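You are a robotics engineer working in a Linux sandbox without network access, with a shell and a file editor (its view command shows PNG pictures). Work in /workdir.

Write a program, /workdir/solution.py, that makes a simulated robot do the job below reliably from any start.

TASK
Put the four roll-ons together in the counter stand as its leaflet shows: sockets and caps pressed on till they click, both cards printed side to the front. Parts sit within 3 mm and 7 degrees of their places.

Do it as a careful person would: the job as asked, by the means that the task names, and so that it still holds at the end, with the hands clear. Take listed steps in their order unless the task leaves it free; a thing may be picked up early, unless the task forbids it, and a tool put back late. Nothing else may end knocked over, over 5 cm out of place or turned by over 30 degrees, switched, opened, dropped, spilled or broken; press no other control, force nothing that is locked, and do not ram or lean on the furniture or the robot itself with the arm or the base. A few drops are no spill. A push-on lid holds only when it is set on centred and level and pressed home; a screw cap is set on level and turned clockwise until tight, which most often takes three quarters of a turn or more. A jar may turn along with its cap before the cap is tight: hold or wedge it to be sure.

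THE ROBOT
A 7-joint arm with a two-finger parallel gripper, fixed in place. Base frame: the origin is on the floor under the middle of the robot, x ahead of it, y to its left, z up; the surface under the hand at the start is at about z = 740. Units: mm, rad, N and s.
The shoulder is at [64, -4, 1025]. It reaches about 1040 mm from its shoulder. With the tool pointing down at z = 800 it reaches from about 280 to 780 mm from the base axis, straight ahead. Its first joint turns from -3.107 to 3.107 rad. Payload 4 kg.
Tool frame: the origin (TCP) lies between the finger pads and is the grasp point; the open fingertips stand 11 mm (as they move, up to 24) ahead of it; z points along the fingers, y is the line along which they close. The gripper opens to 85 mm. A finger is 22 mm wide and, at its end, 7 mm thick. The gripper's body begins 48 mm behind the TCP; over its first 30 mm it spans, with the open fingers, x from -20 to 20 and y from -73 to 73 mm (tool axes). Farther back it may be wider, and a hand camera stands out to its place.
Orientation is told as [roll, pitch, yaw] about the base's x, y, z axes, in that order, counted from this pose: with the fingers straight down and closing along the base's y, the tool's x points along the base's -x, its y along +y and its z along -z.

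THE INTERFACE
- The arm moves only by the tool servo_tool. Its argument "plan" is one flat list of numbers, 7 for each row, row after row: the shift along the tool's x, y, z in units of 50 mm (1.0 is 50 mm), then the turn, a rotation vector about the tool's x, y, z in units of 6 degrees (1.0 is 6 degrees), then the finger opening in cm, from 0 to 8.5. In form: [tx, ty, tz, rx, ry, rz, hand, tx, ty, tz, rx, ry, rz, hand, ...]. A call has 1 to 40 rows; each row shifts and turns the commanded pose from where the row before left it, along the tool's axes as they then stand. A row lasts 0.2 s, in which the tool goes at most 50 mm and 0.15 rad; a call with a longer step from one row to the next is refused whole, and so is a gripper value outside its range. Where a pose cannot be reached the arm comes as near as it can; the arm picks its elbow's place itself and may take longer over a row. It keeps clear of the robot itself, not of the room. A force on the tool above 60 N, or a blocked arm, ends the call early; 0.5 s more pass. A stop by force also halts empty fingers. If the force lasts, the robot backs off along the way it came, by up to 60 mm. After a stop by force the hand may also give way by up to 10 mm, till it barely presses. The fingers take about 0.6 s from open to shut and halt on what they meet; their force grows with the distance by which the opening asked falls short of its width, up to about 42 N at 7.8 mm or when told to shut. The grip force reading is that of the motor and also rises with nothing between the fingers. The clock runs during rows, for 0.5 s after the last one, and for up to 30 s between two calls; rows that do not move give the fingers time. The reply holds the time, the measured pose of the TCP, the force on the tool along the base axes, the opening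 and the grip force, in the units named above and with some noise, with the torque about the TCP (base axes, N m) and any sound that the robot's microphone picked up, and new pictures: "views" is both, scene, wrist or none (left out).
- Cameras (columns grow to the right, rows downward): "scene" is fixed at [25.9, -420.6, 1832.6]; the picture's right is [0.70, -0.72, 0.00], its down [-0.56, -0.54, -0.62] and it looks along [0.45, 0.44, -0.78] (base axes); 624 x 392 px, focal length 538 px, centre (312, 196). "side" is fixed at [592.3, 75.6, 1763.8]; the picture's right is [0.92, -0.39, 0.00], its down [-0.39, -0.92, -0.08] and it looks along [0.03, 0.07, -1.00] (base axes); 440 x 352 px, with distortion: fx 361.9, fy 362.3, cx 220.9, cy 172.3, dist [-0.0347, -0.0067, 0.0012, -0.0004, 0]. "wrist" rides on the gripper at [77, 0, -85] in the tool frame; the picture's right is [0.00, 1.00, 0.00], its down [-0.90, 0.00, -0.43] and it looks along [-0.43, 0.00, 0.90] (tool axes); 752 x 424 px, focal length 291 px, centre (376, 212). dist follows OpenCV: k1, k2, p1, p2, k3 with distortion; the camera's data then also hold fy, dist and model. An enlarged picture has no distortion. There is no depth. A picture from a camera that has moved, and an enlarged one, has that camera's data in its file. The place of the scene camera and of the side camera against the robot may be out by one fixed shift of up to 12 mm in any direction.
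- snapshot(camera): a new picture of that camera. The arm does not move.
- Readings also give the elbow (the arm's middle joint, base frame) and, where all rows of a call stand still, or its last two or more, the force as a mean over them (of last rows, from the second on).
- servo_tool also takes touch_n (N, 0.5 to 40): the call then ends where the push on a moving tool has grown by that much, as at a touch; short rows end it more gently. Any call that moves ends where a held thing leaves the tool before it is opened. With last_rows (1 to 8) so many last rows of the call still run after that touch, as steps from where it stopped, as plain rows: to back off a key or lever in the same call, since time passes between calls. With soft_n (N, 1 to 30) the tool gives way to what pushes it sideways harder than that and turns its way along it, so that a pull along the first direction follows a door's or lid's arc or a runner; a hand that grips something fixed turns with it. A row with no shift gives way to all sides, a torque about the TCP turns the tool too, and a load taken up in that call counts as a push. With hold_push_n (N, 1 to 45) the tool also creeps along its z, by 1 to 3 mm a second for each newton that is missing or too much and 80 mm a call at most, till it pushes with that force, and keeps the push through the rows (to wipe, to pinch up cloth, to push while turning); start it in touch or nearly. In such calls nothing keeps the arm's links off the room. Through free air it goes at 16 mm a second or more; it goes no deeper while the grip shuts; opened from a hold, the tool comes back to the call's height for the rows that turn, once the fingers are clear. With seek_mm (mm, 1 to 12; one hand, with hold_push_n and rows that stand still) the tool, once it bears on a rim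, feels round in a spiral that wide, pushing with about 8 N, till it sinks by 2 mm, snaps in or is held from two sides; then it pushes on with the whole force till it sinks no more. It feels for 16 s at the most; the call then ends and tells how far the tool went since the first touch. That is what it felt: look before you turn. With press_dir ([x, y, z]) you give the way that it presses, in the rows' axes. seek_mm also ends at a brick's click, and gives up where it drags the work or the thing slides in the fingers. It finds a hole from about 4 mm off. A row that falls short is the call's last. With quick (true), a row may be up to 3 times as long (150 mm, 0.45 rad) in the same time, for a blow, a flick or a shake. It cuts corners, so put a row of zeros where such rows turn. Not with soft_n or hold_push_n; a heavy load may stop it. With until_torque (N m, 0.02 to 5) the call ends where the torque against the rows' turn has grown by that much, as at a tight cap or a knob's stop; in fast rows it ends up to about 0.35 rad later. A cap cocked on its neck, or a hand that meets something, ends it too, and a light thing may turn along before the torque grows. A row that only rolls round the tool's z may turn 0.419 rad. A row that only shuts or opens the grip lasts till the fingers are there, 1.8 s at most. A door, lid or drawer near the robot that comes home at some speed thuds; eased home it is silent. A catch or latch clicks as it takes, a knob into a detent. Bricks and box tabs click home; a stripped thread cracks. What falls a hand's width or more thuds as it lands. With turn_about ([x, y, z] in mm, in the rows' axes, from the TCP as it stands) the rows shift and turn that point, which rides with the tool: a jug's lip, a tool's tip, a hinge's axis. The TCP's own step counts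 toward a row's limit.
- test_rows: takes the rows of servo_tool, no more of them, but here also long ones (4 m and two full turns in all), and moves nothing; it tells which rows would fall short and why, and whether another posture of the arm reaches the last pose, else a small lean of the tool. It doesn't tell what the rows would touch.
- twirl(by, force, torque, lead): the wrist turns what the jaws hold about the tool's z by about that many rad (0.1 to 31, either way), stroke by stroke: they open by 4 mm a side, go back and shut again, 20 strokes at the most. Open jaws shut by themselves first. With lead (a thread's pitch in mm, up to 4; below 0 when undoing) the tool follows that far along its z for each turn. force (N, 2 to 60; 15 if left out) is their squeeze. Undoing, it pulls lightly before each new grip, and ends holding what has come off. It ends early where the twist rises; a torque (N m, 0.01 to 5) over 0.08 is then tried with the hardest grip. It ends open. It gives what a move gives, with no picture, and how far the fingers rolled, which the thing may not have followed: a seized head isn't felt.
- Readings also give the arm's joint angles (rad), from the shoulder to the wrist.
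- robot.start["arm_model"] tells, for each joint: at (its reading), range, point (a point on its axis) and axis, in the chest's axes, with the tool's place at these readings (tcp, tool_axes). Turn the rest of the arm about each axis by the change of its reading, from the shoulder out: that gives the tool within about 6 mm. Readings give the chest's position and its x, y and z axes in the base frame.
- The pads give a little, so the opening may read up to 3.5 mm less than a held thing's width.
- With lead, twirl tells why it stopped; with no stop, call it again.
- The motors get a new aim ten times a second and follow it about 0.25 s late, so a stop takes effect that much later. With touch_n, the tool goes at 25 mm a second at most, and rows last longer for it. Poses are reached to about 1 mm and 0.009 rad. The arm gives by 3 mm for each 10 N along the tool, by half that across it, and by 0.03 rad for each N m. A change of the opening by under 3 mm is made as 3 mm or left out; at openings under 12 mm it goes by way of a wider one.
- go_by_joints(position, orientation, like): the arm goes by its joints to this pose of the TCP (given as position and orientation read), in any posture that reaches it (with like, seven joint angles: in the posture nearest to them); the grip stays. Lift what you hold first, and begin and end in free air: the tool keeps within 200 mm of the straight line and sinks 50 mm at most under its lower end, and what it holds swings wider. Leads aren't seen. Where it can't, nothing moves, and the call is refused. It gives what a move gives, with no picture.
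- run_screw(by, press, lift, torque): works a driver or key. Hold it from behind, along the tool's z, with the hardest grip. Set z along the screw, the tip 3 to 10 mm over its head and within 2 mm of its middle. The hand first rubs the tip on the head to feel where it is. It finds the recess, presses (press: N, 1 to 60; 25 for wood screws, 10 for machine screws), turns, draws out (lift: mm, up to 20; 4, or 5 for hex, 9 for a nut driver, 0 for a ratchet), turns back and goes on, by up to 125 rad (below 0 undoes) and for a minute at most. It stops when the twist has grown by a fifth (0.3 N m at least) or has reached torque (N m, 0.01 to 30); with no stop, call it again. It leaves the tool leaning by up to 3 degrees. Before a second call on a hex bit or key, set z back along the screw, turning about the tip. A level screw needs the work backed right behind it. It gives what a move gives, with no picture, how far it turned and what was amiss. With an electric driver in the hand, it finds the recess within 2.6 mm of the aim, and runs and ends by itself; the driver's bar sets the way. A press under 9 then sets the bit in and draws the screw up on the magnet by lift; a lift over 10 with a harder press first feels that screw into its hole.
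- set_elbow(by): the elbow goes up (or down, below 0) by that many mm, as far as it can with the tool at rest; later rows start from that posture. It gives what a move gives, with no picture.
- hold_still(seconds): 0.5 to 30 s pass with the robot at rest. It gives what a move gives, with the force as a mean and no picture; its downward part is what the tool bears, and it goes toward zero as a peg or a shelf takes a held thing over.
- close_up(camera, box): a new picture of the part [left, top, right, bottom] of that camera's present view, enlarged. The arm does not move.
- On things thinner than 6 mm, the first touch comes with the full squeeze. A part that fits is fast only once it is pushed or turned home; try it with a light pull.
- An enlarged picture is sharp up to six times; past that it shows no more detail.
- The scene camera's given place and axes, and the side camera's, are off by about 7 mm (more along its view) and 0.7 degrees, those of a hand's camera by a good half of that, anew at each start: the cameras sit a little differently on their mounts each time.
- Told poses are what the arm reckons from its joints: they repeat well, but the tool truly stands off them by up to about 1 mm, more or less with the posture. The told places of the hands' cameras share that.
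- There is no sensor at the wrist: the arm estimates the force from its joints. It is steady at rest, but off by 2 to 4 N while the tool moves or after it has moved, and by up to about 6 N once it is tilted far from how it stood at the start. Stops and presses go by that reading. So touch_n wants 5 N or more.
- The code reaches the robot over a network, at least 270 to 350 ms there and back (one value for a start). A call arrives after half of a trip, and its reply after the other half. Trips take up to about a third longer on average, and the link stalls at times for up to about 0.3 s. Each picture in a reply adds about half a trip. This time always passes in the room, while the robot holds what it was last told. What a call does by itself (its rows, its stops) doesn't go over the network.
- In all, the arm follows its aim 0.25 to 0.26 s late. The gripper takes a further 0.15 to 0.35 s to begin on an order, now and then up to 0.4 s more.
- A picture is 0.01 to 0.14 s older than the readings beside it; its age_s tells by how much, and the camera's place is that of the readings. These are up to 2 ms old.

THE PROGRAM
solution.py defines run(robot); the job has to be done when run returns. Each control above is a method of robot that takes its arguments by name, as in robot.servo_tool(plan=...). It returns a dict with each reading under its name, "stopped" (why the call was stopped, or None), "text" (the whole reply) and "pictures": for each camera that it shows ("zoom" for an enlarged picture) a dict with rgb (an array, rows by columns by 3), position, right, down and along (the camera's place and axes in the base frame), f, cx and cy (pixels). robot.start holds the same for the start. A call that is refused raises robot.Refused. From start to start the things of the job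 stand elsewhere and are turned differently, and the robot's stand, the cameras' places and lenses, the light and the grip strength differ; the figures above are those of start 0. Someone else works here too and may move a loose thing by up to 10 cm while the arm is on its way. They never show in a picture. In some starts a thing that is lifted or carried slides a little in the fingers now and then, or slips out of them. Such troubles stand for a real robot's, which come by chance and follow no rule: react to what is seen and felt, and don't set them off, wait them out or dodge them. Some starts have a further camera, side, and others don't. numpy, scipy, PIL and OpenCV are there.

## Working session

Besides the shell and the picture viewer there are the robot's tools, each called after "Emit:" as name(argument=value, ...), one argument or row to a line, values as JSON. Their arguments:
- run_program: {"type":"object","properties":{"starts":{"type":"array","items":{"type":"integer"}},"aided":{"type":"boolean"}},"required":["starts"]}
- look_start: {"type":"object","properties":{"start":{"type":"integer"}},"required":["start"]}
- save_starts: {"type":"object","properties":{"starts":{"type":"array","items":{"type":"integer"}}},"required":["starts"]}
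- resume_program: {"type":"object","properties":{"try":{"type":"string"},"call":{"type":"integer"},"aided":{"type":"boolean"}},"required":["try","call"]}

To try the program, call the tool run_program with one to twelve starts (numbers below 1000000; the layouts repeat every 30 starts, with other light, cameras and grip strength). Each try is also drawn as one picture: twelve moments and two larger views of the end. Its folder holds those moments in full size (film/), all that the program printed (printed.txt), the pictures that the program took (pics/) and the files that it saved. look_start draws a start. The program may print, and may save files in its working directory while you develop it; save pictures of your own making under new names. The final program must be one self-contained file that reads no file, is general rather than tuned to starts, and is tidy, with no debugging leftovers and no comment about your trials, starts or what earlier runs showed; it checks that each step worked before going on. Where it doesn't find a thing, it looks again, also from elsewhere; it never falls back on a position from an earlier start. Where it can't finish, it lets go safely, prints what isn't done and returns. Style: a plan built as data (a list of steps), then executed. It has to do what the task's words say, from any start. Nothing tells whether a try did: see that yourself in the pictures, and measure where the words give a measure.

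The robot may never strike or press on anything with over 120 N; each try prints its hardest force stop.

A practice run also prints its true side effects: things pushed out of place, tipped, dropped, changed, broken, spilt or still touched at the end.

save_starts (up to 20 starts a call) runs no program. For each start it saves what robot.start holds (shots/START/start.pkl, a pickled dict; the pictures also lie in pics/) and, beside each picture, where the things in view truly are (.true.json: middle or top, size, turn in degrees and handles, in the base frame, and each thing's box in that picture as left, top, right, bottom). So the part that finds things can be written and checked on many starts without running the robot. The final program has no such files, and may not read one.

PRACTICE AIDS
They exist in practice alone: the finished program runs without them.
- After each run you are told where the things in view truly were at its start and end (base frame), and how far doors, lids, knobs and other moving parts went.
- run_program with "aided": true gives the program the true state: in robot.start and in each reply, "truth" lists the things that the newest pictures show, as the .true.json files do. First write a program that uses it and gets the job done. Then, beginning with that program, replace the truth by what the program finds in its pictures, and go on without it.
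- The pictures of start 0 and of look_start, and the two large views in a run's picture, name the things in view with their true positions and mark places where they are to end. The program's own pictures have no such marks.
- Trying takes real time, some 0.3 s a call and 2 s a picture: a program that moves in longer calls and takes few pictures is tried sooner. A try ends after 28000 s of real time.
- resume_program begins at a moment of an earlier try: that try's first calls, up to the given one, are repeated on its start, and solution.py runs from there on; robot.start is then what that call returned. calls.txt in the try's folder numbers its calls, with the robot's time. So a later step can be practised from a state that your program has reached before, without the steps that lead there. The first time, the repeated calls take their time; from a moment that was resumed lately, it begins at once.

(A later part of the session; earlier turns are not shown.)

View /workdir/v/a.png

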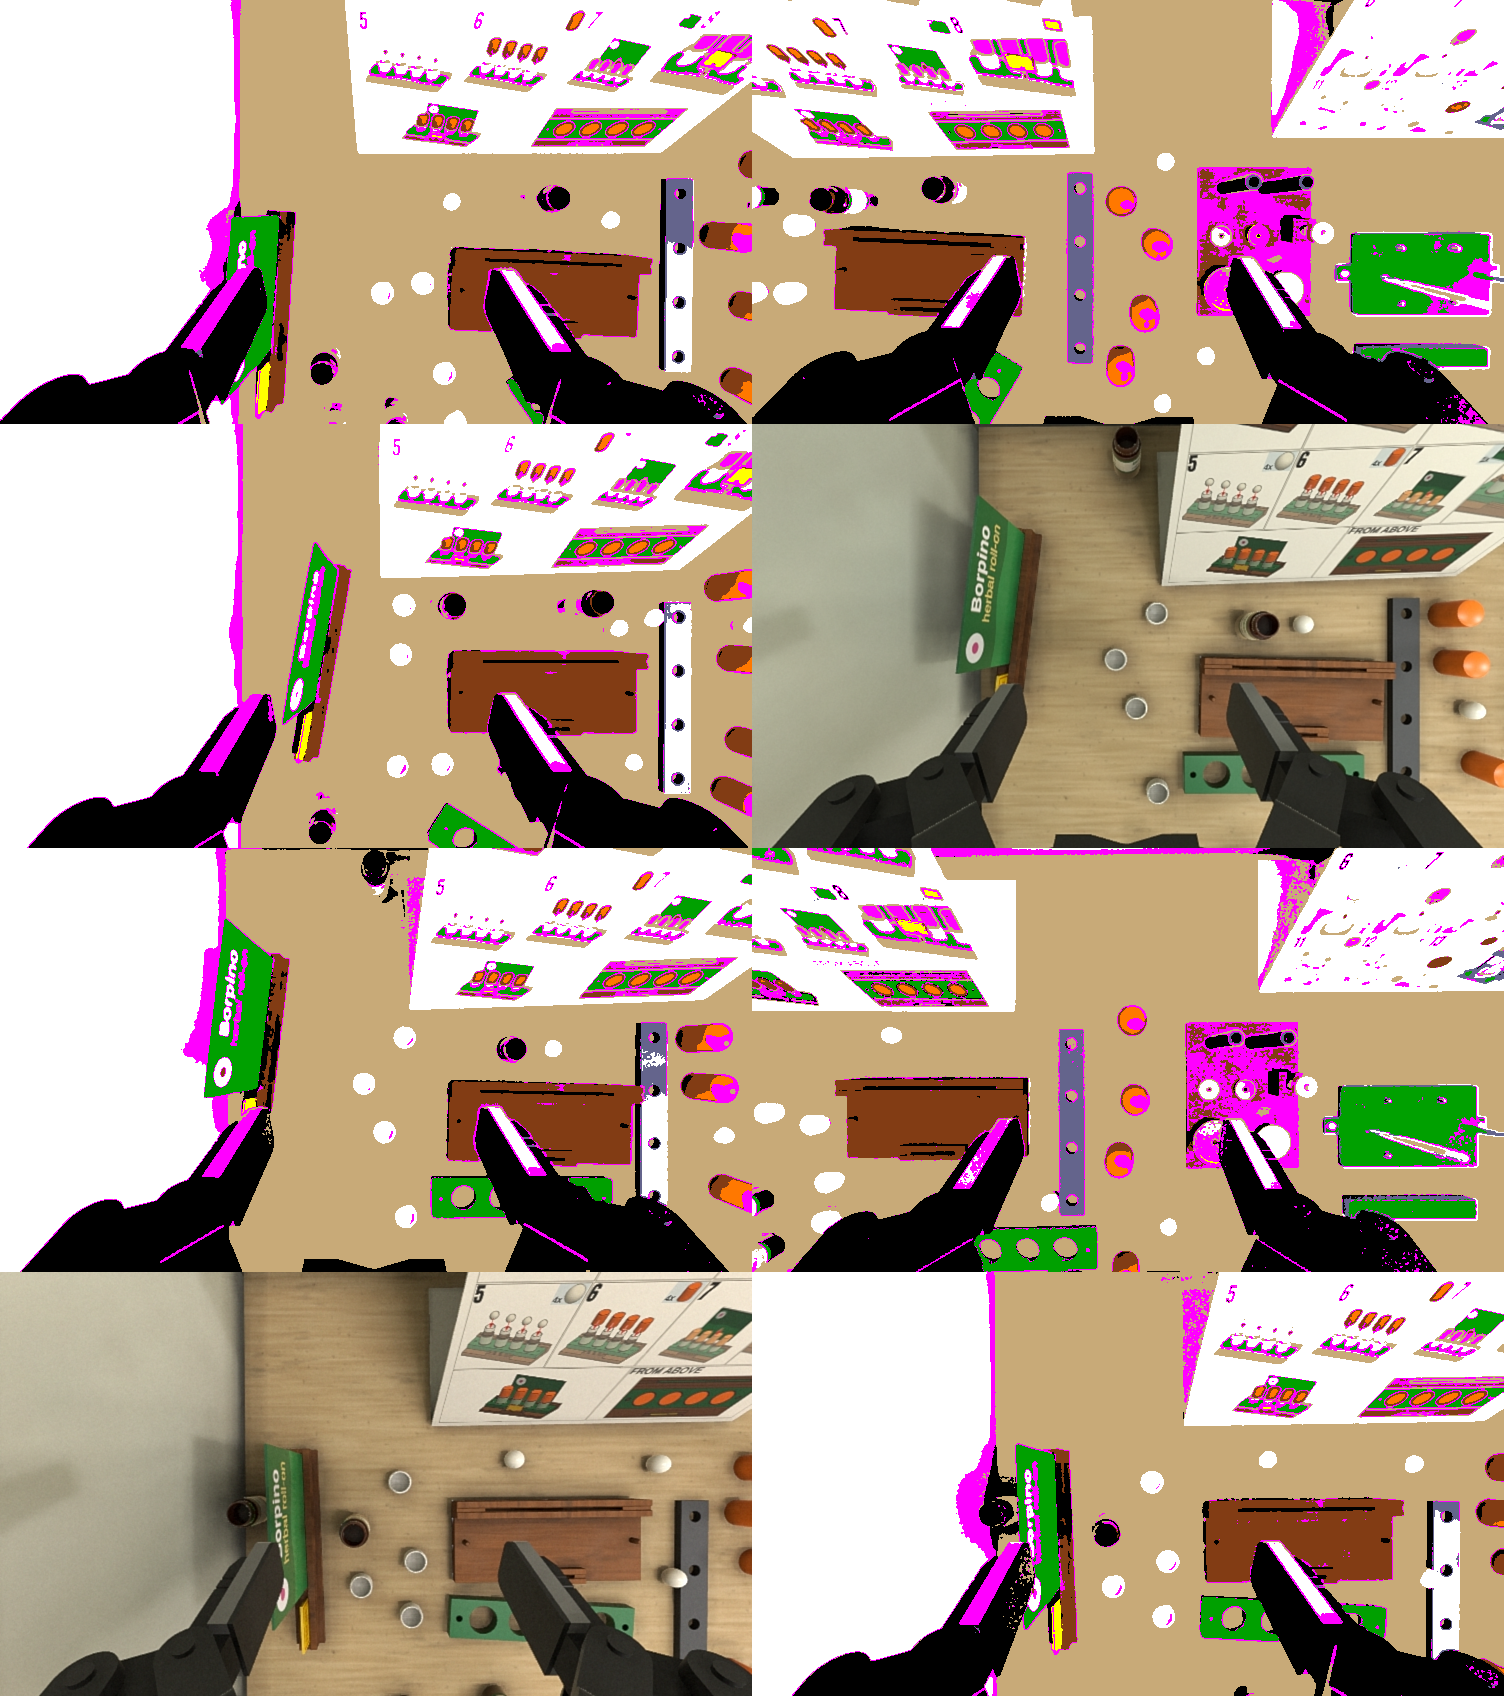

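```bash
cd /workdir && ls && ls dev dev/src && cat dev/src/10_geometry.py dev/src/20_shapes.py
```

```text
dev
mont.py
pics
runs
shots
solution.py
start0
v
dev:
ba.py
c1.py
c2.py
cal0.pk
cal31.pk
cal32.pk
cal33.pk
cal34.pk
cal35.pk
cal36.pk
cal37.pk
cal38.pk
cal39.pk
core.py
joint.py
k005.npy
m1.pk
m1.py
m2.py
src
tomo.py
util.py
x1.py
x2.py
x3.py
xlib.py

dev/src:
10_geometry.py
20_shapes.py
30_vision.py
40_calibrate.py
50_detect.py
import itertools
from collections import namedtuple

import cv2
import numpy as np
from scipy import ndimage
from scipy.spatial.transform import Rotation


# ---------------------------------------------------------------- frames (4 x 4, mm and rad)

X, Y, Z = np.eye(3)


def frame(position=(0, 0, 0), turn=(0, 0, 0)):
    """The frame at a position, turned by a rotation vector or matrix."""
    T = np.eye(4)
    turn = np.asarray(turn, float)
    T[:3, :3] = turn if turn.ndim == 2 else cv2.Rodrigues(turn)[0]
    T[:3, 3] = position
    return T


def inverse(T):
    return frame(-T[:3, 3] @ T[:3, :3], T[:3, :3].T)


def apply(T, points):
    return np.asarray(points, float) @ T[:3, :3].T + T[:3, 3]


def shifted(T, by):
    return frame(by) @ T


def turn_of(T):
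    return Rotation.from_matrix(T[:3, :3]).as_rotvec()


def heading(T):
    return np.arctan2(T[1, 0], T[0, 0])


def tilt_of(T):
    return np.arccos(np.clip(T[2, 2], -1, 1))


def wrap(angle):
    return (angle + np.pi) % (2 * np.pi) - np.pi


def length(v):
    return np.sqrt(np.sum(np.square(v), axis=-1))


def unit(v):
    return v / np.maximum(length(v), 1e-9)[..., None]


def direction(angle):
    return np.stack([np.cos(angle), np.sin(angle), np.zeros_like(angle)], axis=-1)


# ---------------------------------------------------------------- solids and their edges
# An edge sample is a row: point, tangent, the way across the edge, and the hue that falls
# off in that way (all zeros where any change of colour will do).

PLAIN = np.zeros(3)
GREEN = np.array([-1.0, 1.0, 0.0])
RED = np.array([1.0, -1.0, 0.0])
WHITE = np.array([-0.5, 0.0, 0.7])
YELLOW = np.array([0.25, 0.25, -0.5])
BRIGHT = np.array([0.2, 0.2, 0.2])


def samples(points, tangent, across, hue):
    return np.hstack([np.broadcast_to(a, points.shape) for a in (points, tangent, across, hue)])


def segment(a, b, across, hue=PLAIN, step=4.0):
    a, b = np.asarray(a, float), np.asarray(b, float)
    n = max(2, int(length(b - a) / step))
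    points = a + (b - a) * ((np.arange(n) + 0.5) / n)[:, None]
    return samples(points, unit(b - a), across, hue)


def ring(centre, radius, hue=PLAIN, across=None, step=2.0):
    out = direction(np.linspace(0, 2 * np.pi, max(12, int(2 * np.pi * radius / step)), False))
    return samples(np.asarray(centre) + radius * out, np.cross(Z, out),
                   out if across is None else across, hue)


def carried(edges, T):
    turned = (edges[:, :9].reshape(-1, 3, 3) @ T[:3, :3].T).reshape(-1, 9)
    return np.hstack([turned[:, :3] + T[:3, 3], turned[:, 3:], edges[:, 9:]])


def clip_rays(start, way, low, high):
    """The stretch of start + t * way, 0 < t < 1, that lies between the bounds."""
    way = np.where(np.abs(way) < 1e-9, 1e-9, way)
    a, b = (low - start) / way, (high - start) / way
    return np.maximum(np.minimum(a, b).max(1), 0), np.minimum(np.maximum(a, b).min(1), 1)


class Box:
    def __init__(self, xs, ys, zs):
        self.low, self.high = np.sort(np.array([xs, ys, zs], float), axis=1).T

    def distance(self, points):
        q = np.maximum(self.low - points, points - self.high)
        return length(np.maximum(q, 0)) + np.minimum(q.max(-1), 0)

    def hides(self, points, eye, margin):
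        enter, leave = clip_rays(points, eye - points, self.low - margin, self.high + margin)
        return enter < leave

    def surface(self, step):
        axes = [np.linspace(a, b, 1 + int(np.ceil((b - a) / step)))
                for a, b in zip(self.low, self.high)]
        grid = np.stack(np.meshgrid(*axes), -1).reshape(-1, 3)
        return grid[self.distance(grid) > -1e-6]

    def edges(self, eye, hue, creases=False, step=4.0):
        """The outline as seen from the eye, and with creases the edges inside it."""
        found, bounds = [], {-1: self.low, 1: self.high}
        for (i, j), si, sj in itertools.product(((0, 1), (1, 2), (2, 0)), (-1, 1), (-1, 1)):
            facing = sum(int(s * (eye[k] - bounds[s][k]) > 0) for k, s in ((i, si), (j, sj)))
            if facing == 1 or (facing == 2 and creases):
                ends, across = np.array([self.low, self.high]), np.zeros(3)
                ends[:, i], ends[:, j], across[i], across[j] = bounds[si][i], bounds[sj][j], si, sj
                found.append(segment(*ends, across, hue if facing == 1 else PLAIN, step))
        return np.vstack(found)


class Round:
    """A convex solid turned about z from a profile of (radius, height), foot first."""

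    def __init__(self, profile, at=(0, 0, 0)):
        self.profile, self.at = np.array(profile, float), np.array(at, float)
        self.radius, self.low, self.high = self.profile[:, 0].max(), profile[0][1], profile[-1][1]

    def distance(self, points):
        p = points - self.at
        q = np.stack([length(p[..., :2]) - self.radius,
                      np.maximum(self.low - p[..., 2], p[..., 2] - self.high)], -1)
        return length(np.maximum(q, 0)) + np.minimum(q.max(-1), 0)

    def hides(self, points, eye, margin):
        start, way = points - self.at, eye - points
        enter, leave = clip_rays(start[:, 2:], way[:, 2:], self.low - margin, self.high + margin)
        t = -np.sum(start[:, :2] * way[:, :2], 1) / np.maximum(np.sum(way[:, :2] ** 2, 1), 1e-9)
        nearest = start + np.clip(t, enter, leave)[:, None] * way
        return (enter < leave) & (length(nearest[:, :2]) < self.radius + margin)

    def surface(self, step):
        return np.vstack([ring(self.at + z * Z, self.radius, step=step)[:, :3] for z in
                          np.linspace(self.low, self.high, 2 + int((self.high - self.low) / step))])

    def edges(self, eye, hue, ends=(True, True), step=2.0):
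        """The outline as seen from the eye; ends tells whether foot and top count."""
        eye, found = eye - self.at, []
        rise = unit(np.diff(self.profile, axis=0))
        normals = np.vstack([[0, -1], rise[:, ::-1] * [1, -1], [0, 1]])
        for k, (r, z) in enumerate(self.profile):
            if (k == 0 and not ends[0]) or (k == len(rise) and not ends[1]):
                continue
            rim = ring(z * Z, r, hue, step=step)
            below, above = (n[0] * rim[:, 6:9] + n[1] * Z for n in normals[k:k + 2])
            rim[:, 6:9] = below + above
            sight = eye - rim[:, :3]
            found.append(rim[np.sum(below * sight, 1) * np.sum(above * sight, 1) < 0])
        for (r0, z0), (r1, z1), (nr, nz) in zip(self.profile, self.profile[1:], normals[1:]):
            cosine = (nr * r0 + nz * (z0 - eye[2])) / max(nr * length(eye[:2]), 1e-9)
            if abs(cosine) < 1:
                for out in direction(np.arctan2(eye[1], eye[0]) + np.arccos(cosine) * np.array([-1, 1])):
                    found.append(segment(r0 * out + z0 * Z, r1 * out + z1 * Z, nr * out + nz * Z, hue, step))
        found = np.vstack(found + [np.zeros((0, 12))])
        found[:, :3] += self.at
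        return found


def near_side(rim, eye):
    """The samples of a ring round the z axis that lie on the wall facing the eye."""
    return rim[np.sum(unit(rim[:, :3] * [1, 1, 0]) * unit(eye - rim[:, :3]), 1) > 0.2]
# ---------------------------------------------------------------- the parts

class Shape:
    """A part's form in its own frame: the origin under its middle, z up."""
    solids = screens = ()


class Stand(Shape):
    """x runs along the row of wells and y to the back."""
    deck = 16.0
    screens = (Box((-127.2, 127.2), (-55.5, 55.5), (3, deck)), Box((-128, 128), (34, 56), (deck, 32)),
               Box((-45, 45), (-56, -36), (deck, 26)))
    pegs = tuple(Round([(4, 16), (4, 25), (2, 28)], (x, 0, 0)) for x in (-114, 114))
    solids = screens + pegs

    def edges(self, eye):
        found = [self.screens[0].edges(eye, RED)] + [p.edges(eye, PLAIN, (False, False)) for p in self.pegs]
        for block, half in zip(self.screens[1:], (90.5, 30.75)):
            top, y = block.high[2], (block.low[1] + block.high[1]) / 2
            edges = block.edges(eye, PLAIN, True)
            found.append(edges[edges[:, 2] > top - 0.01])
            found += [segment((s * half, y - 1.5, top - 1.2), (s * half, y + 1.5, top - 1.2), s * X, -BRIGHT, 0.5)
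                      for s in (-1, 1)]
        return np.vstack(found)


class Plate(Shape):
    wells, height = (-81, -27, 27, 81), 16.0
    solids = screens = (Box((-125.6, 125.6), (-26.7, 26.7), (2, height)),)

    def edges(self, eye):
        holes = [(x, 19.15) for x in self.wells] + [(-114, 4.3), (114, 4.3)]
        return np.vstack([self.solids[0].edges(eye, GREEN)] + [ring((x, 0, self.height), r, -GREEN) for x, r in holes])


class Bottle(Shape):
    height, radius = 64.0, 18.6
    label, neck = Round([(radius, 18.8), (radius, 46.8)]), Round([(15, 57), (15, 63.6)])
    solids = (Round([(radius, 0), (radius, 52)]), Round([(15, 52), (15, height)]))

    def edges(self, eye):
        bands = [near_side(ring(z * Z, self.radius, hue, way * Z, 1.5), eye)
                 for z, hue, way in ((18.8, GREEN, -1), (22.8, BRIGHT, -1), (42.8, BRIGHT, 1), (46.8, GREEN, 1))]
        return np.vstack(bands + [self.label.edges(eye, PLAIN, (False, False)), ring(63.9 * Z, 13.5, -BRIGHT),
                                  self.neck.edges(eye, -BRIGHT, (False, True))])


class Socket(Shape):
    height, radius = 20.0, 15.35
    cup = Round([(13.6, 5.6), (radius, 8), (radius, 18.2), (14.42, height)])
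    solids = (cup, Round([(13, 0), (13, 6)]))

    def edges(self, eye):
        return np.vstack([self.cup.edges(eye, WHITE, (False, False), 1.5), ring(self.height * Z, 14.42, BRIGHT, step=1.5),
                          ring(self.height * Z, 13.32, -BRIGHT, step=1.5)])


class Ball(Shape):
    height, radius = 25.0, 12.5
    solids = (Round([(radius, 0), (radius, height)]),)

    def edges(self, eye):
        middle = self.radius * Z
        away, w = length(eye - middle), unit(eye - middle)
        u = unit(np.cross(w, X + 0.1 * Y))
        outline = ring(self.radius ** 2 / away * Z, self.radius * np.sqrt(1 - (self.radius / away) ** 2), WHITE, step=1.0)
        return carried(outline, frame(middle, np.array([u, np.cross(w, u), w]).T))


class Cap(Shape):
    height, radius = 39.5, 18.2
    solids = (Round([(radius, 0.6), (radius, 35.3), (17.33, height)]),)

    def edges(self, eye):
        return np.vstack([self.solids[0].edges(eye, RED, step=1.5), near_side(ring(self.height * Z, 17.33, step=1.5), eye)])


class Card(Shape):
    """Upright, x along its foot and the print facing -y."""

    def __init__(self, half, height, hue):
        self.half, self.height, self.hue = half, height, hue
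        self.solids = (Box((-half, half), (-1.4, 1.4), (0, height)),)

    def edges(self, eye):
        return self.solids[0].edges(eye, self.hue, step=self.half / 30)


class Pads(Shape):
    """The pads of the open fingers, in the tool's frame."""
    lines = (((11, 49.3, -23), (11, 49.3, 4), Y, PLAIN), ((11, 44.2, -23), (11, 44.2, 4), Y, -BRIGHT),
             ((-11, 42.7, -23), (-11, 42.7, 2), -Y, -BRIGHT), ((-4, 42.7, 11), (4, 42.7, 11), -Y, -BRIGHT),
             ((9, 45, 10.35), (9, 49, 10.35), Z, PLAIN), ((11, 45, -26.5), (11, 49, -26.5), Z, -BRIGHT))

    def edges(self, eye):
        return np.vstack([segment(a * flip, b * flip, across * flip, hue, 0.8)
                          for flip in np.array([(1, 1, 1), (1, -1, 1)]) for a, b, across, hue in self.lines])


# ---------------------------------------------------------------- the hand

def knuckle(opening):
    """Where a finger's link meets the finger, as the tool's y and z."""
    return np.array([opening / 2 + 7.5, np.sqrt(57.5 ** 2 - (opening / 2 - 5.7) ** 2) - 77.5])


def fingertip(opening):
    return knuckle(opening)[1] + 44.5


def finger_solids(opening):
    """The fingers and their links as (solid, pose) pairs in the tool's frame."""
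    gap, joint, tip = opening / 2, knuckle(opening), fingertip(opening)
    swing = 0.8 * (1 - opening / 85)
    crank = np.array([30.6, -83.5]) + 31.7 * direction(swing - 0.12)[:2]
    heel = joint + (18, -6.5)
    found = []
    for side in (np.eye(4), frame(turn=np.pi * Z)):
        for solid in (Box((-11, 11), (gap, gap + 7.5), (tip - 38, tip)),
                      Box((-8, 8), (gap + 7.5, gap + 14), (tip - 38, tip - 10))):
            found.append((solid, side))
        for a, b, half in (((13.2, -77.5), joint, 19.5), (joint, heel, 14), (heel, crank, 14), ((30.6, -83.5), crank, 14)):
            way = np.subtract(b, a)
            found.append((Box((-half, half), (-6, length(way) + 6), (-6.5, 6.5)),
                          side @ frame((0, *a), np.arctan2(way[1], way[0]) * X)))
    return found + [(Box((-20, 20), (-30, 30), (-100, -64)), np.eye(4))]
```

```bash
cd /workdir && cat dev/src/30_vision.py dev/src/40_calibrate.py dev/src/50_detect.py
```

```text
# ---------------------------------------------------------------- pictures

CAMERA_IN_TOOL = frame((76.9, 0, -84.1), np.array([[0, 1, 0], [-0.9027, 0, -0.4303], [-0.4303, 0, 0.9027]]).T)


class Camera:
    """What is learnt about a camera: how it truly sits, and how the table looks to it."""

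    def __init__(self):
        self.mount = np.eye(4)
        self.table_colour = np.array([180.0, 150.0, 105.0])


class View:
    """One picture, with colours scaled so that the table is grey."""

    def __init__(self, picture, camera, opening=None):
        axes = np.array([picture['right'], picture['down'], picture['along']]).T
        self.told = frame(picture['position'], Rotation.from_matrix(axes).as_matrix())
        self.camera, self.rgb, self.f = camera, picture['rgb'], picture['f']
        self.centre = np.array([picture['cx'], picture['cy']]) - 0.5
        self.size = np.array(self.rgb.shape[1::-1])
        self.tool = self.told @ inverse(CAMERA_IN_TOOL)
        self.hand = [] if opening is None else [(s, self.tool @ T) for s, T in finger_solids(opening)]

    @property
    def pose(self):
        return self.told @ self.camera.mount

    @property
    def colours(self):
        return cv2.GaussianBlur((self.rgb / self.camera.table_colour).astype(np.float32), (0, 0), 0.6)

    def pixels(self, local):
        return self.centre + self.f * local[..., :2] / np.maximum(local[..., 2:], 1e-3)

    def project(self, points):
        return self.pixels(apply(inverse(self.pose), points))

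    def shows(self, pixels, border=0):
        return np.all((pixels >= border) & (pixels <= self.size - 1 - border), axis=-1)

    def rays(self, pixels):
        flat = (pixels - self.centre) / self.f
        return np.concatenate([flat, np.ones(flat.shape[:-1] + (1,))], -1) @ self.pose[:3, :3].T

    def on_level(self, pixels, z):
        rays, eye = self.rays(pixels), self.pose[:3, 3]
        return eye + rays * ((z - eye[2]) / np.minimum(rays[..., 2], -1e-3))[..., None]


def read(image, pixels, outside=0):
    at = np.clip(pixels, -1e4, 1e4).astype(np.float32)
    return cv2.remap(image, at[..., 0], at[..., 1], cv2.INTER_LINEAR, borderValue=outside)


def hidden(points, eye, solids, margin):
    """Which points lie behind one of the (solid, pose) pairs."""
    out = np.zeros(len(points), bool)
    for solid, pose in solids:
        back = inverse(pose)
        out |= solid.hides(apply(back, points), apply(back, eye), margin)
    return out


# ---------------------------------------------------------------- fitting shapes to edges

Sighting = namedtuple('Sighting', 'view camera shape pose blockers')
Match = namedtuple('Match', 'points normals targets scale weight')


def match_edges(sighting, reach):
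    """Looks across each visible model edge, up to reach mm, for its edge in the picture."""
    view, camera, shape, pose, blockers = sighting
    eye = apply(inverse(pose), camera[:3, 3])
    edges = shape.edges(eye)
    lifted = edges[:, :3] + 4 * unit(eye - edges[:, :3])
    seen = ~hidden(lifted, eye, [(s, np.eye(4)) for s in shape.screens], -0.3)
    seen &= ~hidden(apply(pose, lifted), camera[:3, 3], blockers, 0.6)
    local = inverse(camera) @ pose
    seen &= view.shows(view.pixels(apply(local, edges[:, :3])), 4)
    points, tangent, across, hue = np.split(edges[seen], 4, axis=1)
    if not len(points):
        return Match(points, np.zeros((0, 2)), np.zeros((0, 2)), np.zeros(0), np.zeros(0))
    at, ahead, beside = (view.pixels(apply(local, points + 0.2 * d)) for d in (0, tangent, across))
    along = unit(ahead - at)
    normals = along[:, ::-1] * [1, -1]
    normals *= np.where(np.sum(normals * (beside - at), 1) < 0, -1, 1)[:, None]
    scale = view.f / apply(local, points)[:, 2]
    span = max(reach * np.median(scale), 2.0)
    step = max(0.5, span / 16)
    offsets = step * np.arange(-int(span / step) - 4, int(span / step) + 5)
    lines = at[:, None] + offsets[:, None] * normals[:, None]
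    colours = view.colours
    profile = sum(read(colours, lines + k * along[:, None]) for k in (-1.5, 0, 1.5)) / 3
    fall = -4 * ndimage.gaussian_filter1d(profile, 1.3, axis=1, order=1)
    strength = np.where(hue.any(1)[:, None], np.sum(fall * hue[:, None], 2), 0.4 * length(fall))
    strength /= np.sqrt(np.maximum(profile.mean((1, 2)), 0.2))[:, None]
    left, mid, right = strength[:, 2:-4], strength[:, 3:-3], strength[:, 4:-2]
    peak = (mid >= left) & (mid > right) & (mid > 0.025) & view.shows(lines[:, 3:-3], 2)
    best = np.argmax(peak * np.sqrt(np.abs(mid)) / (1 + (offsets[3:-3] / span) ** 2), axis=1)
    left, mid, right, peak = (a[np.arange(len(best)), best] for a in (left, mid, right, peak))
    offset = offsets[3:-3][best] + step * 0.5 * (right - left) / np.maximum(2 * mid - left - right, 1e-6)
    return Match(points, normals, at + (peak * offset)[:, None] * normals, scale, peak * np.clip(mid / 0.1, 0, 1))


def misses(sighting, match):
    """How far, in mm, the model's edges are from those found in the picture."""
    at = sighting.view.pixels(apply(inverse(sighting.camera) @ sighting.pose, match.points))
    return np.sum((at - match.targets) * match.normals, 1) / match.scale


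def align(sightings, spread, reaches):
    """Finds the numbers x, each about as large as its spread, with which sightings(x) fit.

    Returns x and, for each sighting, how many edge samples fit and how many were in view.
    """
    spread = np.asarray(spread, float)
    x, free = np.zeros(len(spread)), np.flatnonzero(spread)
    for reach in reaches:
        matches = [match_edges(s, reach) for s in sightings(x)]
        weight = np.concatenate([m.weight for m in matches])
        noise = np.maximum(reach / 4, 0.3 / np.concatenate([m.scale for m in matches]))

        def errors(x):
            return np.concatenate([misses(s, m) for s, m in zip(sightings(x), matches)]) / noise

        now = errors(x)
        slope = np.array([errors(x + 0.01 * spread * (np.arange(len(x)) == k)) - now for k in free]).T / 0.01
        move = np.zeros(len(free))
        for _ in range(8):
            trust = 0.25 * weight / (1 + (now + slope @ move) ** 2)
            move = -np.linalg.solve((slope.T * trust) @ slope + np.eye(len(free)),
                                    (slope.T * trust) @ now + x[free] / spread[free])
        x[free] += move * spread[free]
    counts = [(np.sum((m.weight > 0) & (np.abs(misses(s, m)) < np.maximum(reach / 2, 0.8 / m.scale))), len(m.weight))
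              for s, m in zip(sightings(x), matches)]
    return x, np.array(counts)


Fit = namedtuple('Fit', 'pose share seen')
SLIDE = (10, 10, 0, 0, 0, 0)
SLIDE_AND_TURN = (10, 10, 0, 0, 0, 0.2)


def fit(shape, pose, views, spread, reaches=(5, 3, 1.5, 0.8), blockers=()):
    """Moves a shape along and about its own axes until its edges fit the views."""
    def sightings(x):
        moved = pose @ frame(x[:3], x[3:])
        return [Sighting(v, v.pose, shape, moved, v.hand + list(blockers)) for v in views]

    x, counts = align(sightings, spread, reaches)
    good, seen = counts.sum(0)
    return Fit(pose @ frame(x[:3], x[3:]), good / max(seen, 1), seen)
def calibrate(camera, stand, views):
    """Finds how the hand camera sits, from the finger pads and the stand seen from all round."""
    def sightings(x, with_stand=True):
        mount, place = camera.mount @ frame(x[:3], x[3:6]), stand @ frame(x[6:9], x[9] * Z)
        found = [Sighting(v, v.told @ mount, Pads(), v.tool, []) for v in views[:3]]
        for v, sway in zip(views * with_stand, x[10:].reshape(-1, 3)):
            found.append(Sighting(v, v.told @ frame(sway) @ mount, Stand(), place, v.hand))
        return found

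    x, _ = align(lambda x: sightings(x, False), [4] * 3 + [0.004] * 3 + [0] * 4, (8, 5, 3, 2, 1, 0.5))
    camera.mount = camera.mount @ frame(x[:3], x[3:6])
    x, counts = align(sightings, [2] * 3 + [0.01] * 3 + [8, 8, 2, 0.1] + [0.4] * 3 * len(views), (6, 3, 1.5, 1, 0.6, 0.6))
    camera.mount = camera.mount @ frame(x[:3], x[3:6])
    return stand @ frame(x[6:9], x[9] * Z), counts
# ---------------------------------------------------------------- finding things by colour

def table_colour(rgb):
    """The commonest light tan in a picture."""
    pixels = rgb[::3, ::3].reshape(-1, 3).astype(float)
    pixels = pixels[pixels.min(1) > 40]
    tints = np.log(pixels[:, [0, 2]] / pixels[:, 1:2])
    tint = np.array([0.19, -0.35])
    for width in (0.2, 0.12, 0.08, 0.05, 0.05):
        near = length((tints - tint) * [1.5, 1]) < width
        tint = np.median(tints[near], axis=0) if near.any() else tint
    return np.median(pixels[near], axis=0)


def paints(view):
    """A mask for each paint that occurs on the table."""
    colours = view.colours
    light = colours.mean(2) + 0.02
    red = (colours[..., 0] - colours[..., 1]) / light
    blue = (colours[..., 2] - colours[..., :2].mean(2)) / light
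    table = (np.abs(red) < 0.11) & (np.abs(blue) < 0.17) & (light > 0.35)
    light = light / (np.median(light[table]) if table.mean() > 0.05 else 1)
    orange = (red > 0.25) & (blue < -0.3) & (colours[..., 0] > 0.85) & (red - blue > 1.1)
    return {'table': table,
            'white': (blue > 0.17) & (light > 0.7) & (np.abs(red) < 0.2),
            'orange': orange,
            'wood': (red > 0.2) & (light > 0.2) & (light < 0.85) & ~orange,
            'green': (red < -0.3) & (light > 0.12),
            'yellow': (blue < -0.6) & (np.abs(red) < 0.35) & (light > 0.4),
            'grey': (blue > 0.3) & (light < 0.7) & (light > 0.2) & (red > -0.3),
            'dark': (light < 0.36) & (red > -0.25)}
```

```bash
cd /workdir && cat dev/xlib.py dev/x3.py dev/core.py dev/joint.py; cat dev/c1.py dev/c2.py
```

```text
import numpy as np, pickle
from scipy.spatial.transform import Rotation as Rot
R0=np.diag([-1.,1,-1])
def Rz(a): return Rot.from_euler('z',a).as_matrix()
def tool(psi,lean=(0,0)):
    "lean: horizontal direction the fingers point to, length = angle (deg)"
    l=np.radians(lean)
    return Rot.from_rotvec([l[1],-l[0],0]).as_matrix()@Rz(np.radians(psi))@R0
def split(R,near):
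    z=R[:,2]; h=np.hypot(z[0],z[1]); lean=np.degrees(np.arctan2(h,-z[2]))*z[:2]/max(h,1e-9)
    M=tool(0,lean).T@R
    psi=-np.degrees(np.arctan2(M[1,0],M[0,0]))
    return psi+360*round((near-psi)/360),lean
class X:
    def __init__(s,robot):
        s.r=robot; s.log=[]; s.take(robot.start,'start'); s.w=min(8.5,robot.start['width']/10)
    def take(s,r,tag=''):
        if 'position' in r:
            s.last=r; s.p=np.array(r['position']); s.R=Rot.from_euler('xyz',r['orientation']).as_matrix()@R0
            q=r['joint angles']; s.psi,s.lean=split(s.R,np.degrees(np.arctan2(s.p[1],s.p[0]-60)+q[6])-180)
            if not getattr(s,'quiet',0): print(len(s.log),tag,r['t'],r['position'],round(s.psi,2),s.lean.round(2),'F',r['ft_force'],'w',r['width'],r['finger_force'],r['stopped'],np.round(q,2).tolist(),{k:v for k,v in r.items() if k not in("joints allow a turn about the tool's z of",'stopped','text','t','position','orientation','ft_force','moment','width','finger_force','joint angles','elbow','chest position','chest axes','pictures','arm_model','truth')} or '')
        s.log.append((tag,r,s.p.copy(),s.R.copy()))
        return r
    def rows(s,p,psi,lean,w=None,step=40,astep=7.5,still=0):
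        if w is not None: s.w=w/10
        p=np.array(p,float); psi=s.psi if psi is None else psi; lean=s.lean if lean is None else np.array(lean,float)
        n=int(max(1,np.ceil(np.linalg.norm(p-s.p)/step),np.ceil(np.hypot(psi-s.psi,np.linalg.norm(lean-s.lean))/astep)))
        out=[];Rc=s.R
        for i in range(1,n+1):
            Rn=tool(s.psi+(psi-s.psi)*i/n,s.lean+(lean-s.lean)*i/n)
            out+=list(Rc.T@(p-s.p)/n/50)+list(Rot.from_matrix(Rc.T@Rn).as_rotvec()/np.radians(6))+[s.w]
            Rc=Rn
        out+=[0,0,0,0,0,0,s.w]*still
        return [float(v) for v in out]
    def go(s,p,psi=None,lean=None,w=None,step=40,still=0,tag='',**kw):
        rows=s.rows(p,psi,lean,w,step,still=still)
        while len(rows)>280:
            s.take(s.r.servo_tool(plan=rows[:280]),'part'); rows=s.rows(p,psi,lean,w,step,still=still)
        return s.take(s.r.servo_tool(plan=rows,**kw),tag or 'go')
    def rel(s,d,n=1,**kw):
        return s.take(s.r.servo_tool(plan=[float(v) for v in list(s.R.T@np.array(d)/n/50)+[0,0,0,s.w]]*n,**kw),'rel%s'%(d,))
    def grip(s,w,n=1,**kw):
        s.w=w/10
        return s.take(s.r.servo_tool(plan=[0,0,0,0,0,0,s.w]*n,**kw),'grip')
    def snap(s,cam='wrist'):
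        r=s.take(s.r.snapshot(camera=cam),'snap'); 
        if cam=='wrist': s.cam=r['pictures']['wrist']
        return r['pictures'][cam]
    def box(s,b,cam='wrist'):
        return s.take(s.r.close_up(camera=cam,box=b),'zoom' if cam=='wrist' else 'zoom_'+cam)['pictures']['zoom']
    def zoom(s,P,half,cam='wrist',c=None):
        c=c or s.cam
        d=np.array(P)-c['position']; z=d@c['along']; u=c['cx']+c['f']*(d@c['right'])/z; v=c['cy']+c['f']*(d@c['down'])/z
        h=c['f']*half/z; H,W=c['rgb'].shape[:2]; hw=h*W/H
        u=np.clip(u,hw,W-hw); v=np.clip(v,h,H-h)
        return s.box([int(max(0,u-hw)),int(max(0,v-h)),int(min(W,u+hw)),int(min(H,v+h))],cam)
    def save(s): pickle.dump(s.log,open('log.pkl','wb'))
def run(robot):
    x=X(robot); x.quiet=1
    st=[t for t in robot.start['truth'] if 'stand' in t['name']][0]; sx,sy,_=st['centre']
    a=x.psi
    try:
        x.go([520,40,1070],-180,(25,0),still=2,views='wrist')
        for px,py in ((400,sy-270),(660,sy-270),(660,sy+230),(400,sy+230)):
            x.go([px,py,1050],-180,(25,0),still=2,views='wrist',tag='survey')
        x.cam=x.go([sx,sy,900],-90,(0,0),still=2,views='wrist',tag='cal')['pictures']['wrist']; x.zoom([sx,sy,756],115); x.box([150,225,600,424])
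        x.cam=x.go([sx-50,sy,870],-180,(40,0),still=2,views='wrist',tag='cal')['pictures']['wrist']; x.zoom([sx,sy,756],85); x.box([150,225,600,424])
        x.cam=x.go([sx,sy,900],-270,(0,0),still=2,views='wrist',tag='cal')['pictures']['wrist']; x.zoom([sx,sy,756],115)
    finally: x.save()
import glob as _g, pickle, sys
for _f in sorted(_g.glob('/workdir/dev/src/*.py')): exec(compile(open(_f).read(),_f,'exec'))
sys.path.insert(0,'/workdir')
from mont import mont
np.set_printoptions(suppress=True,precision=3,linewidth=170)
def load(run,cam=None):
    cam=cam or Camera(); out={}; w=85
    for i,(tag,r,p,R) in enumerate(pickle.load(open(f'/workdir/runs/{run}/log.pkl','rb'))):
        w=r.get('width',w)
        for k,c in r.get('pictures',{}).items():
            if k=='wrist' or (k=='zoom' and tag!='zoom_scene'): out[i]=View(c,cam,w); out[i].tag=tag
    return out,cam
def draw(view,items,reach=None,s=1):
    im=cv2.resize(np.ascontiguousarray(view.rgb[...,::-1]),None,fx=s,fy=s,interpolation=cv2.INTER_CUBIC)
    for shape,pose in items:
        sg=Sighting(view,view.pose,shape,pose,[] if isinstance(shape,Pads) else view.hand); m=match_edges(sg,reach or 1)
        at=view.project(apply(pose,m.points))
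        for a,t,w in zip(at,m.targets,m.weight):
            a=((a+.5)*s-.5)*16; t=((t+.5)*s-.5)*16
            if reach and w>0: cv2.line(im,tuple(a.astype(int)),tuple(t.astype(int)),(255,255,0),1,cv2.LINE_AA,4)
            cv2.circle(im,tuple(a.astype(int)),12,(255,0,255) if w>0 else (0,0,255),-1,cv2.LINE_AA,4)
    return im
from core import *
from scipy.spatial import cKDTree
import json, glob
def truth(s):
    T={}
    for f in glob.glob(f'/workdir/shots/{s}/pics/*.true.json'):
        for t in json.load(open(f))['things']: T[(t['name'],tuple(t['centre']))]=t
    o={}
    for t in T.values(): o.setdefault(t['name'].split()[-1],[]).append(t)
    return o
def joint(sights,x,sig,names,shapefn,reaches,x0=None):
    """sights: list of (view, shapename, fn(x)->(camera,pose), idx list). shape params are x[:len(names)]"""
    n=len(names); x0=x.copy() if x0 is None else x0
    for reach in reaches:
        mk=lambda x:shapefn(dict(zip(names,x[:n])))
        S=mk(x); Sd=[mk(x+0.01*(np.arange(len(x))==k)) for k in range(n)]
        dep={}
        rows=[]
        for view,nm,fn,idx in sights:
            cam,pose=fn(x); sg=Sighting(view,cam,S[nm],pose,[] if nm=='pads' else view.hand); m=match_edges(sg,reach)
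            if (m.weight>0).sum()<5: continue
            r=misses(sg,m); J=np.zeros((len(r),len(x))); eye=apply(inverse(pose),cam[:3,3])
            for k in idx:
                d=sig[k]*1e-3; c2,p2=fn(x+d*(np.arange(len(x))==k)); J[:,k]=(misses(sg._replace(camera=c2,pose=p2),m)-r)/d
            for k in range(n):
                if not names[k].startswith(nm[:2]+'_'): continue
                e=Sd[k][nm].edges(eye)[:,:3]; d,i=cKDTree(e).query(m.points)
                J[:,k]=np.where(d<.06,(misses(sg,m._replace(points=e[i]))-r)/.01,0)
            noise=np.maximum(reach/4,.3/m.scale); rows.append((J/noise[:,None],r/noise,m.weight,nm,r))
        from scipy import sparse
        J=sparse.vstack([sparse.csr_matrix(a[0]*sig) for a in rows]).tocsr(); r=np.concatenate([a[1] for a in rows]); w=np.concatenate([a[2] for a in rows]); mv=np.zeros(len(x))
        for _ in range(8):
            t=.25*w/(1+(r+J@mv)**2); H=(J.T@J.multiply(t[:,None])).toarray()+np.eye(len(x))
            mv=-np.linalg.solve(H,J.T@(t*r)+(x-x0)/sig)
        x=x+mv*sig
        print(reach,{nm:round(float(np.median(np.abs(np.concatenate([a[4][a[2]>0] for a in rows if a[3]==nm])))),3) for nm in set(a[3] for a in rows)})
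    sd=np.sqrt(np.diag(np.linalg.inv(H)))*sig
    print('  '.join(f'{k}={v:.2f}({s:.2f})' for k,v,s in zip(names,x,sd)))
    return x
from joint import *
import time
names,xx,info=pickle.load(open('m1.pk','rb'))
for s,im,iz,ip,T in info:
    V,cam=load('005_start0' if s==0 else f'006_start{s}'); t=T['stand'][0]; t0=time.time()
    st=frame((t['centre'][0]+3,t['centre'][1]-3,740),np.radians(t['yaw']+1)*Z)
    vs=[V[i] for i in ((21,27,31,22,28,32,35,58,62) if s==0 else (6,9,12,7,10,13,1,2,3,4,5))]
    st,c=calibrate(cam,st,vs)
    print(s,cam.mount[:3,3]-xx[im[:3]],(turn_of(cam.mount)-xx[im[3:]])*1000,st[:3,3]-t['centre']+[0,0,756],(c[:,0]/np.maximum(1,c[:,1])).round(2),round(time.time()-t0,1))
    pickle.dump((cam,st),open(f'cal{s}.pk','wb'))
from core import *
ims=[]
COL=dict(table=(120,170,200),wood=(20,60,130),grey=(140,100,100),dark=(0,0,0),white=(255,255,255),orange=(0,120,255),green=(0,160,0),yellow=(0,255,255))
for s,i in ((31,4),(33,3),(35,4),(37,4),(38,3),(39,4)):
    cam,st=pickle.load(open(f'cal{s}.pk','rb')); V,_=load(f'006_start{s}',cam); cam.table_colour=table_colour(V[1].rgb); print(cam.table_colour)
    m=paints(V[i]); im=np.zeros_like(V[i].rgb); im[:]=(255,0,255)
    for k,c in COL.items(): im[m[k]]=c
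    ims+=[im] if s in (31,33,35,38) else [V[i].rgb[...,::-1].copy(),im]
mont(ims,'../v/a.png',2,1)
```

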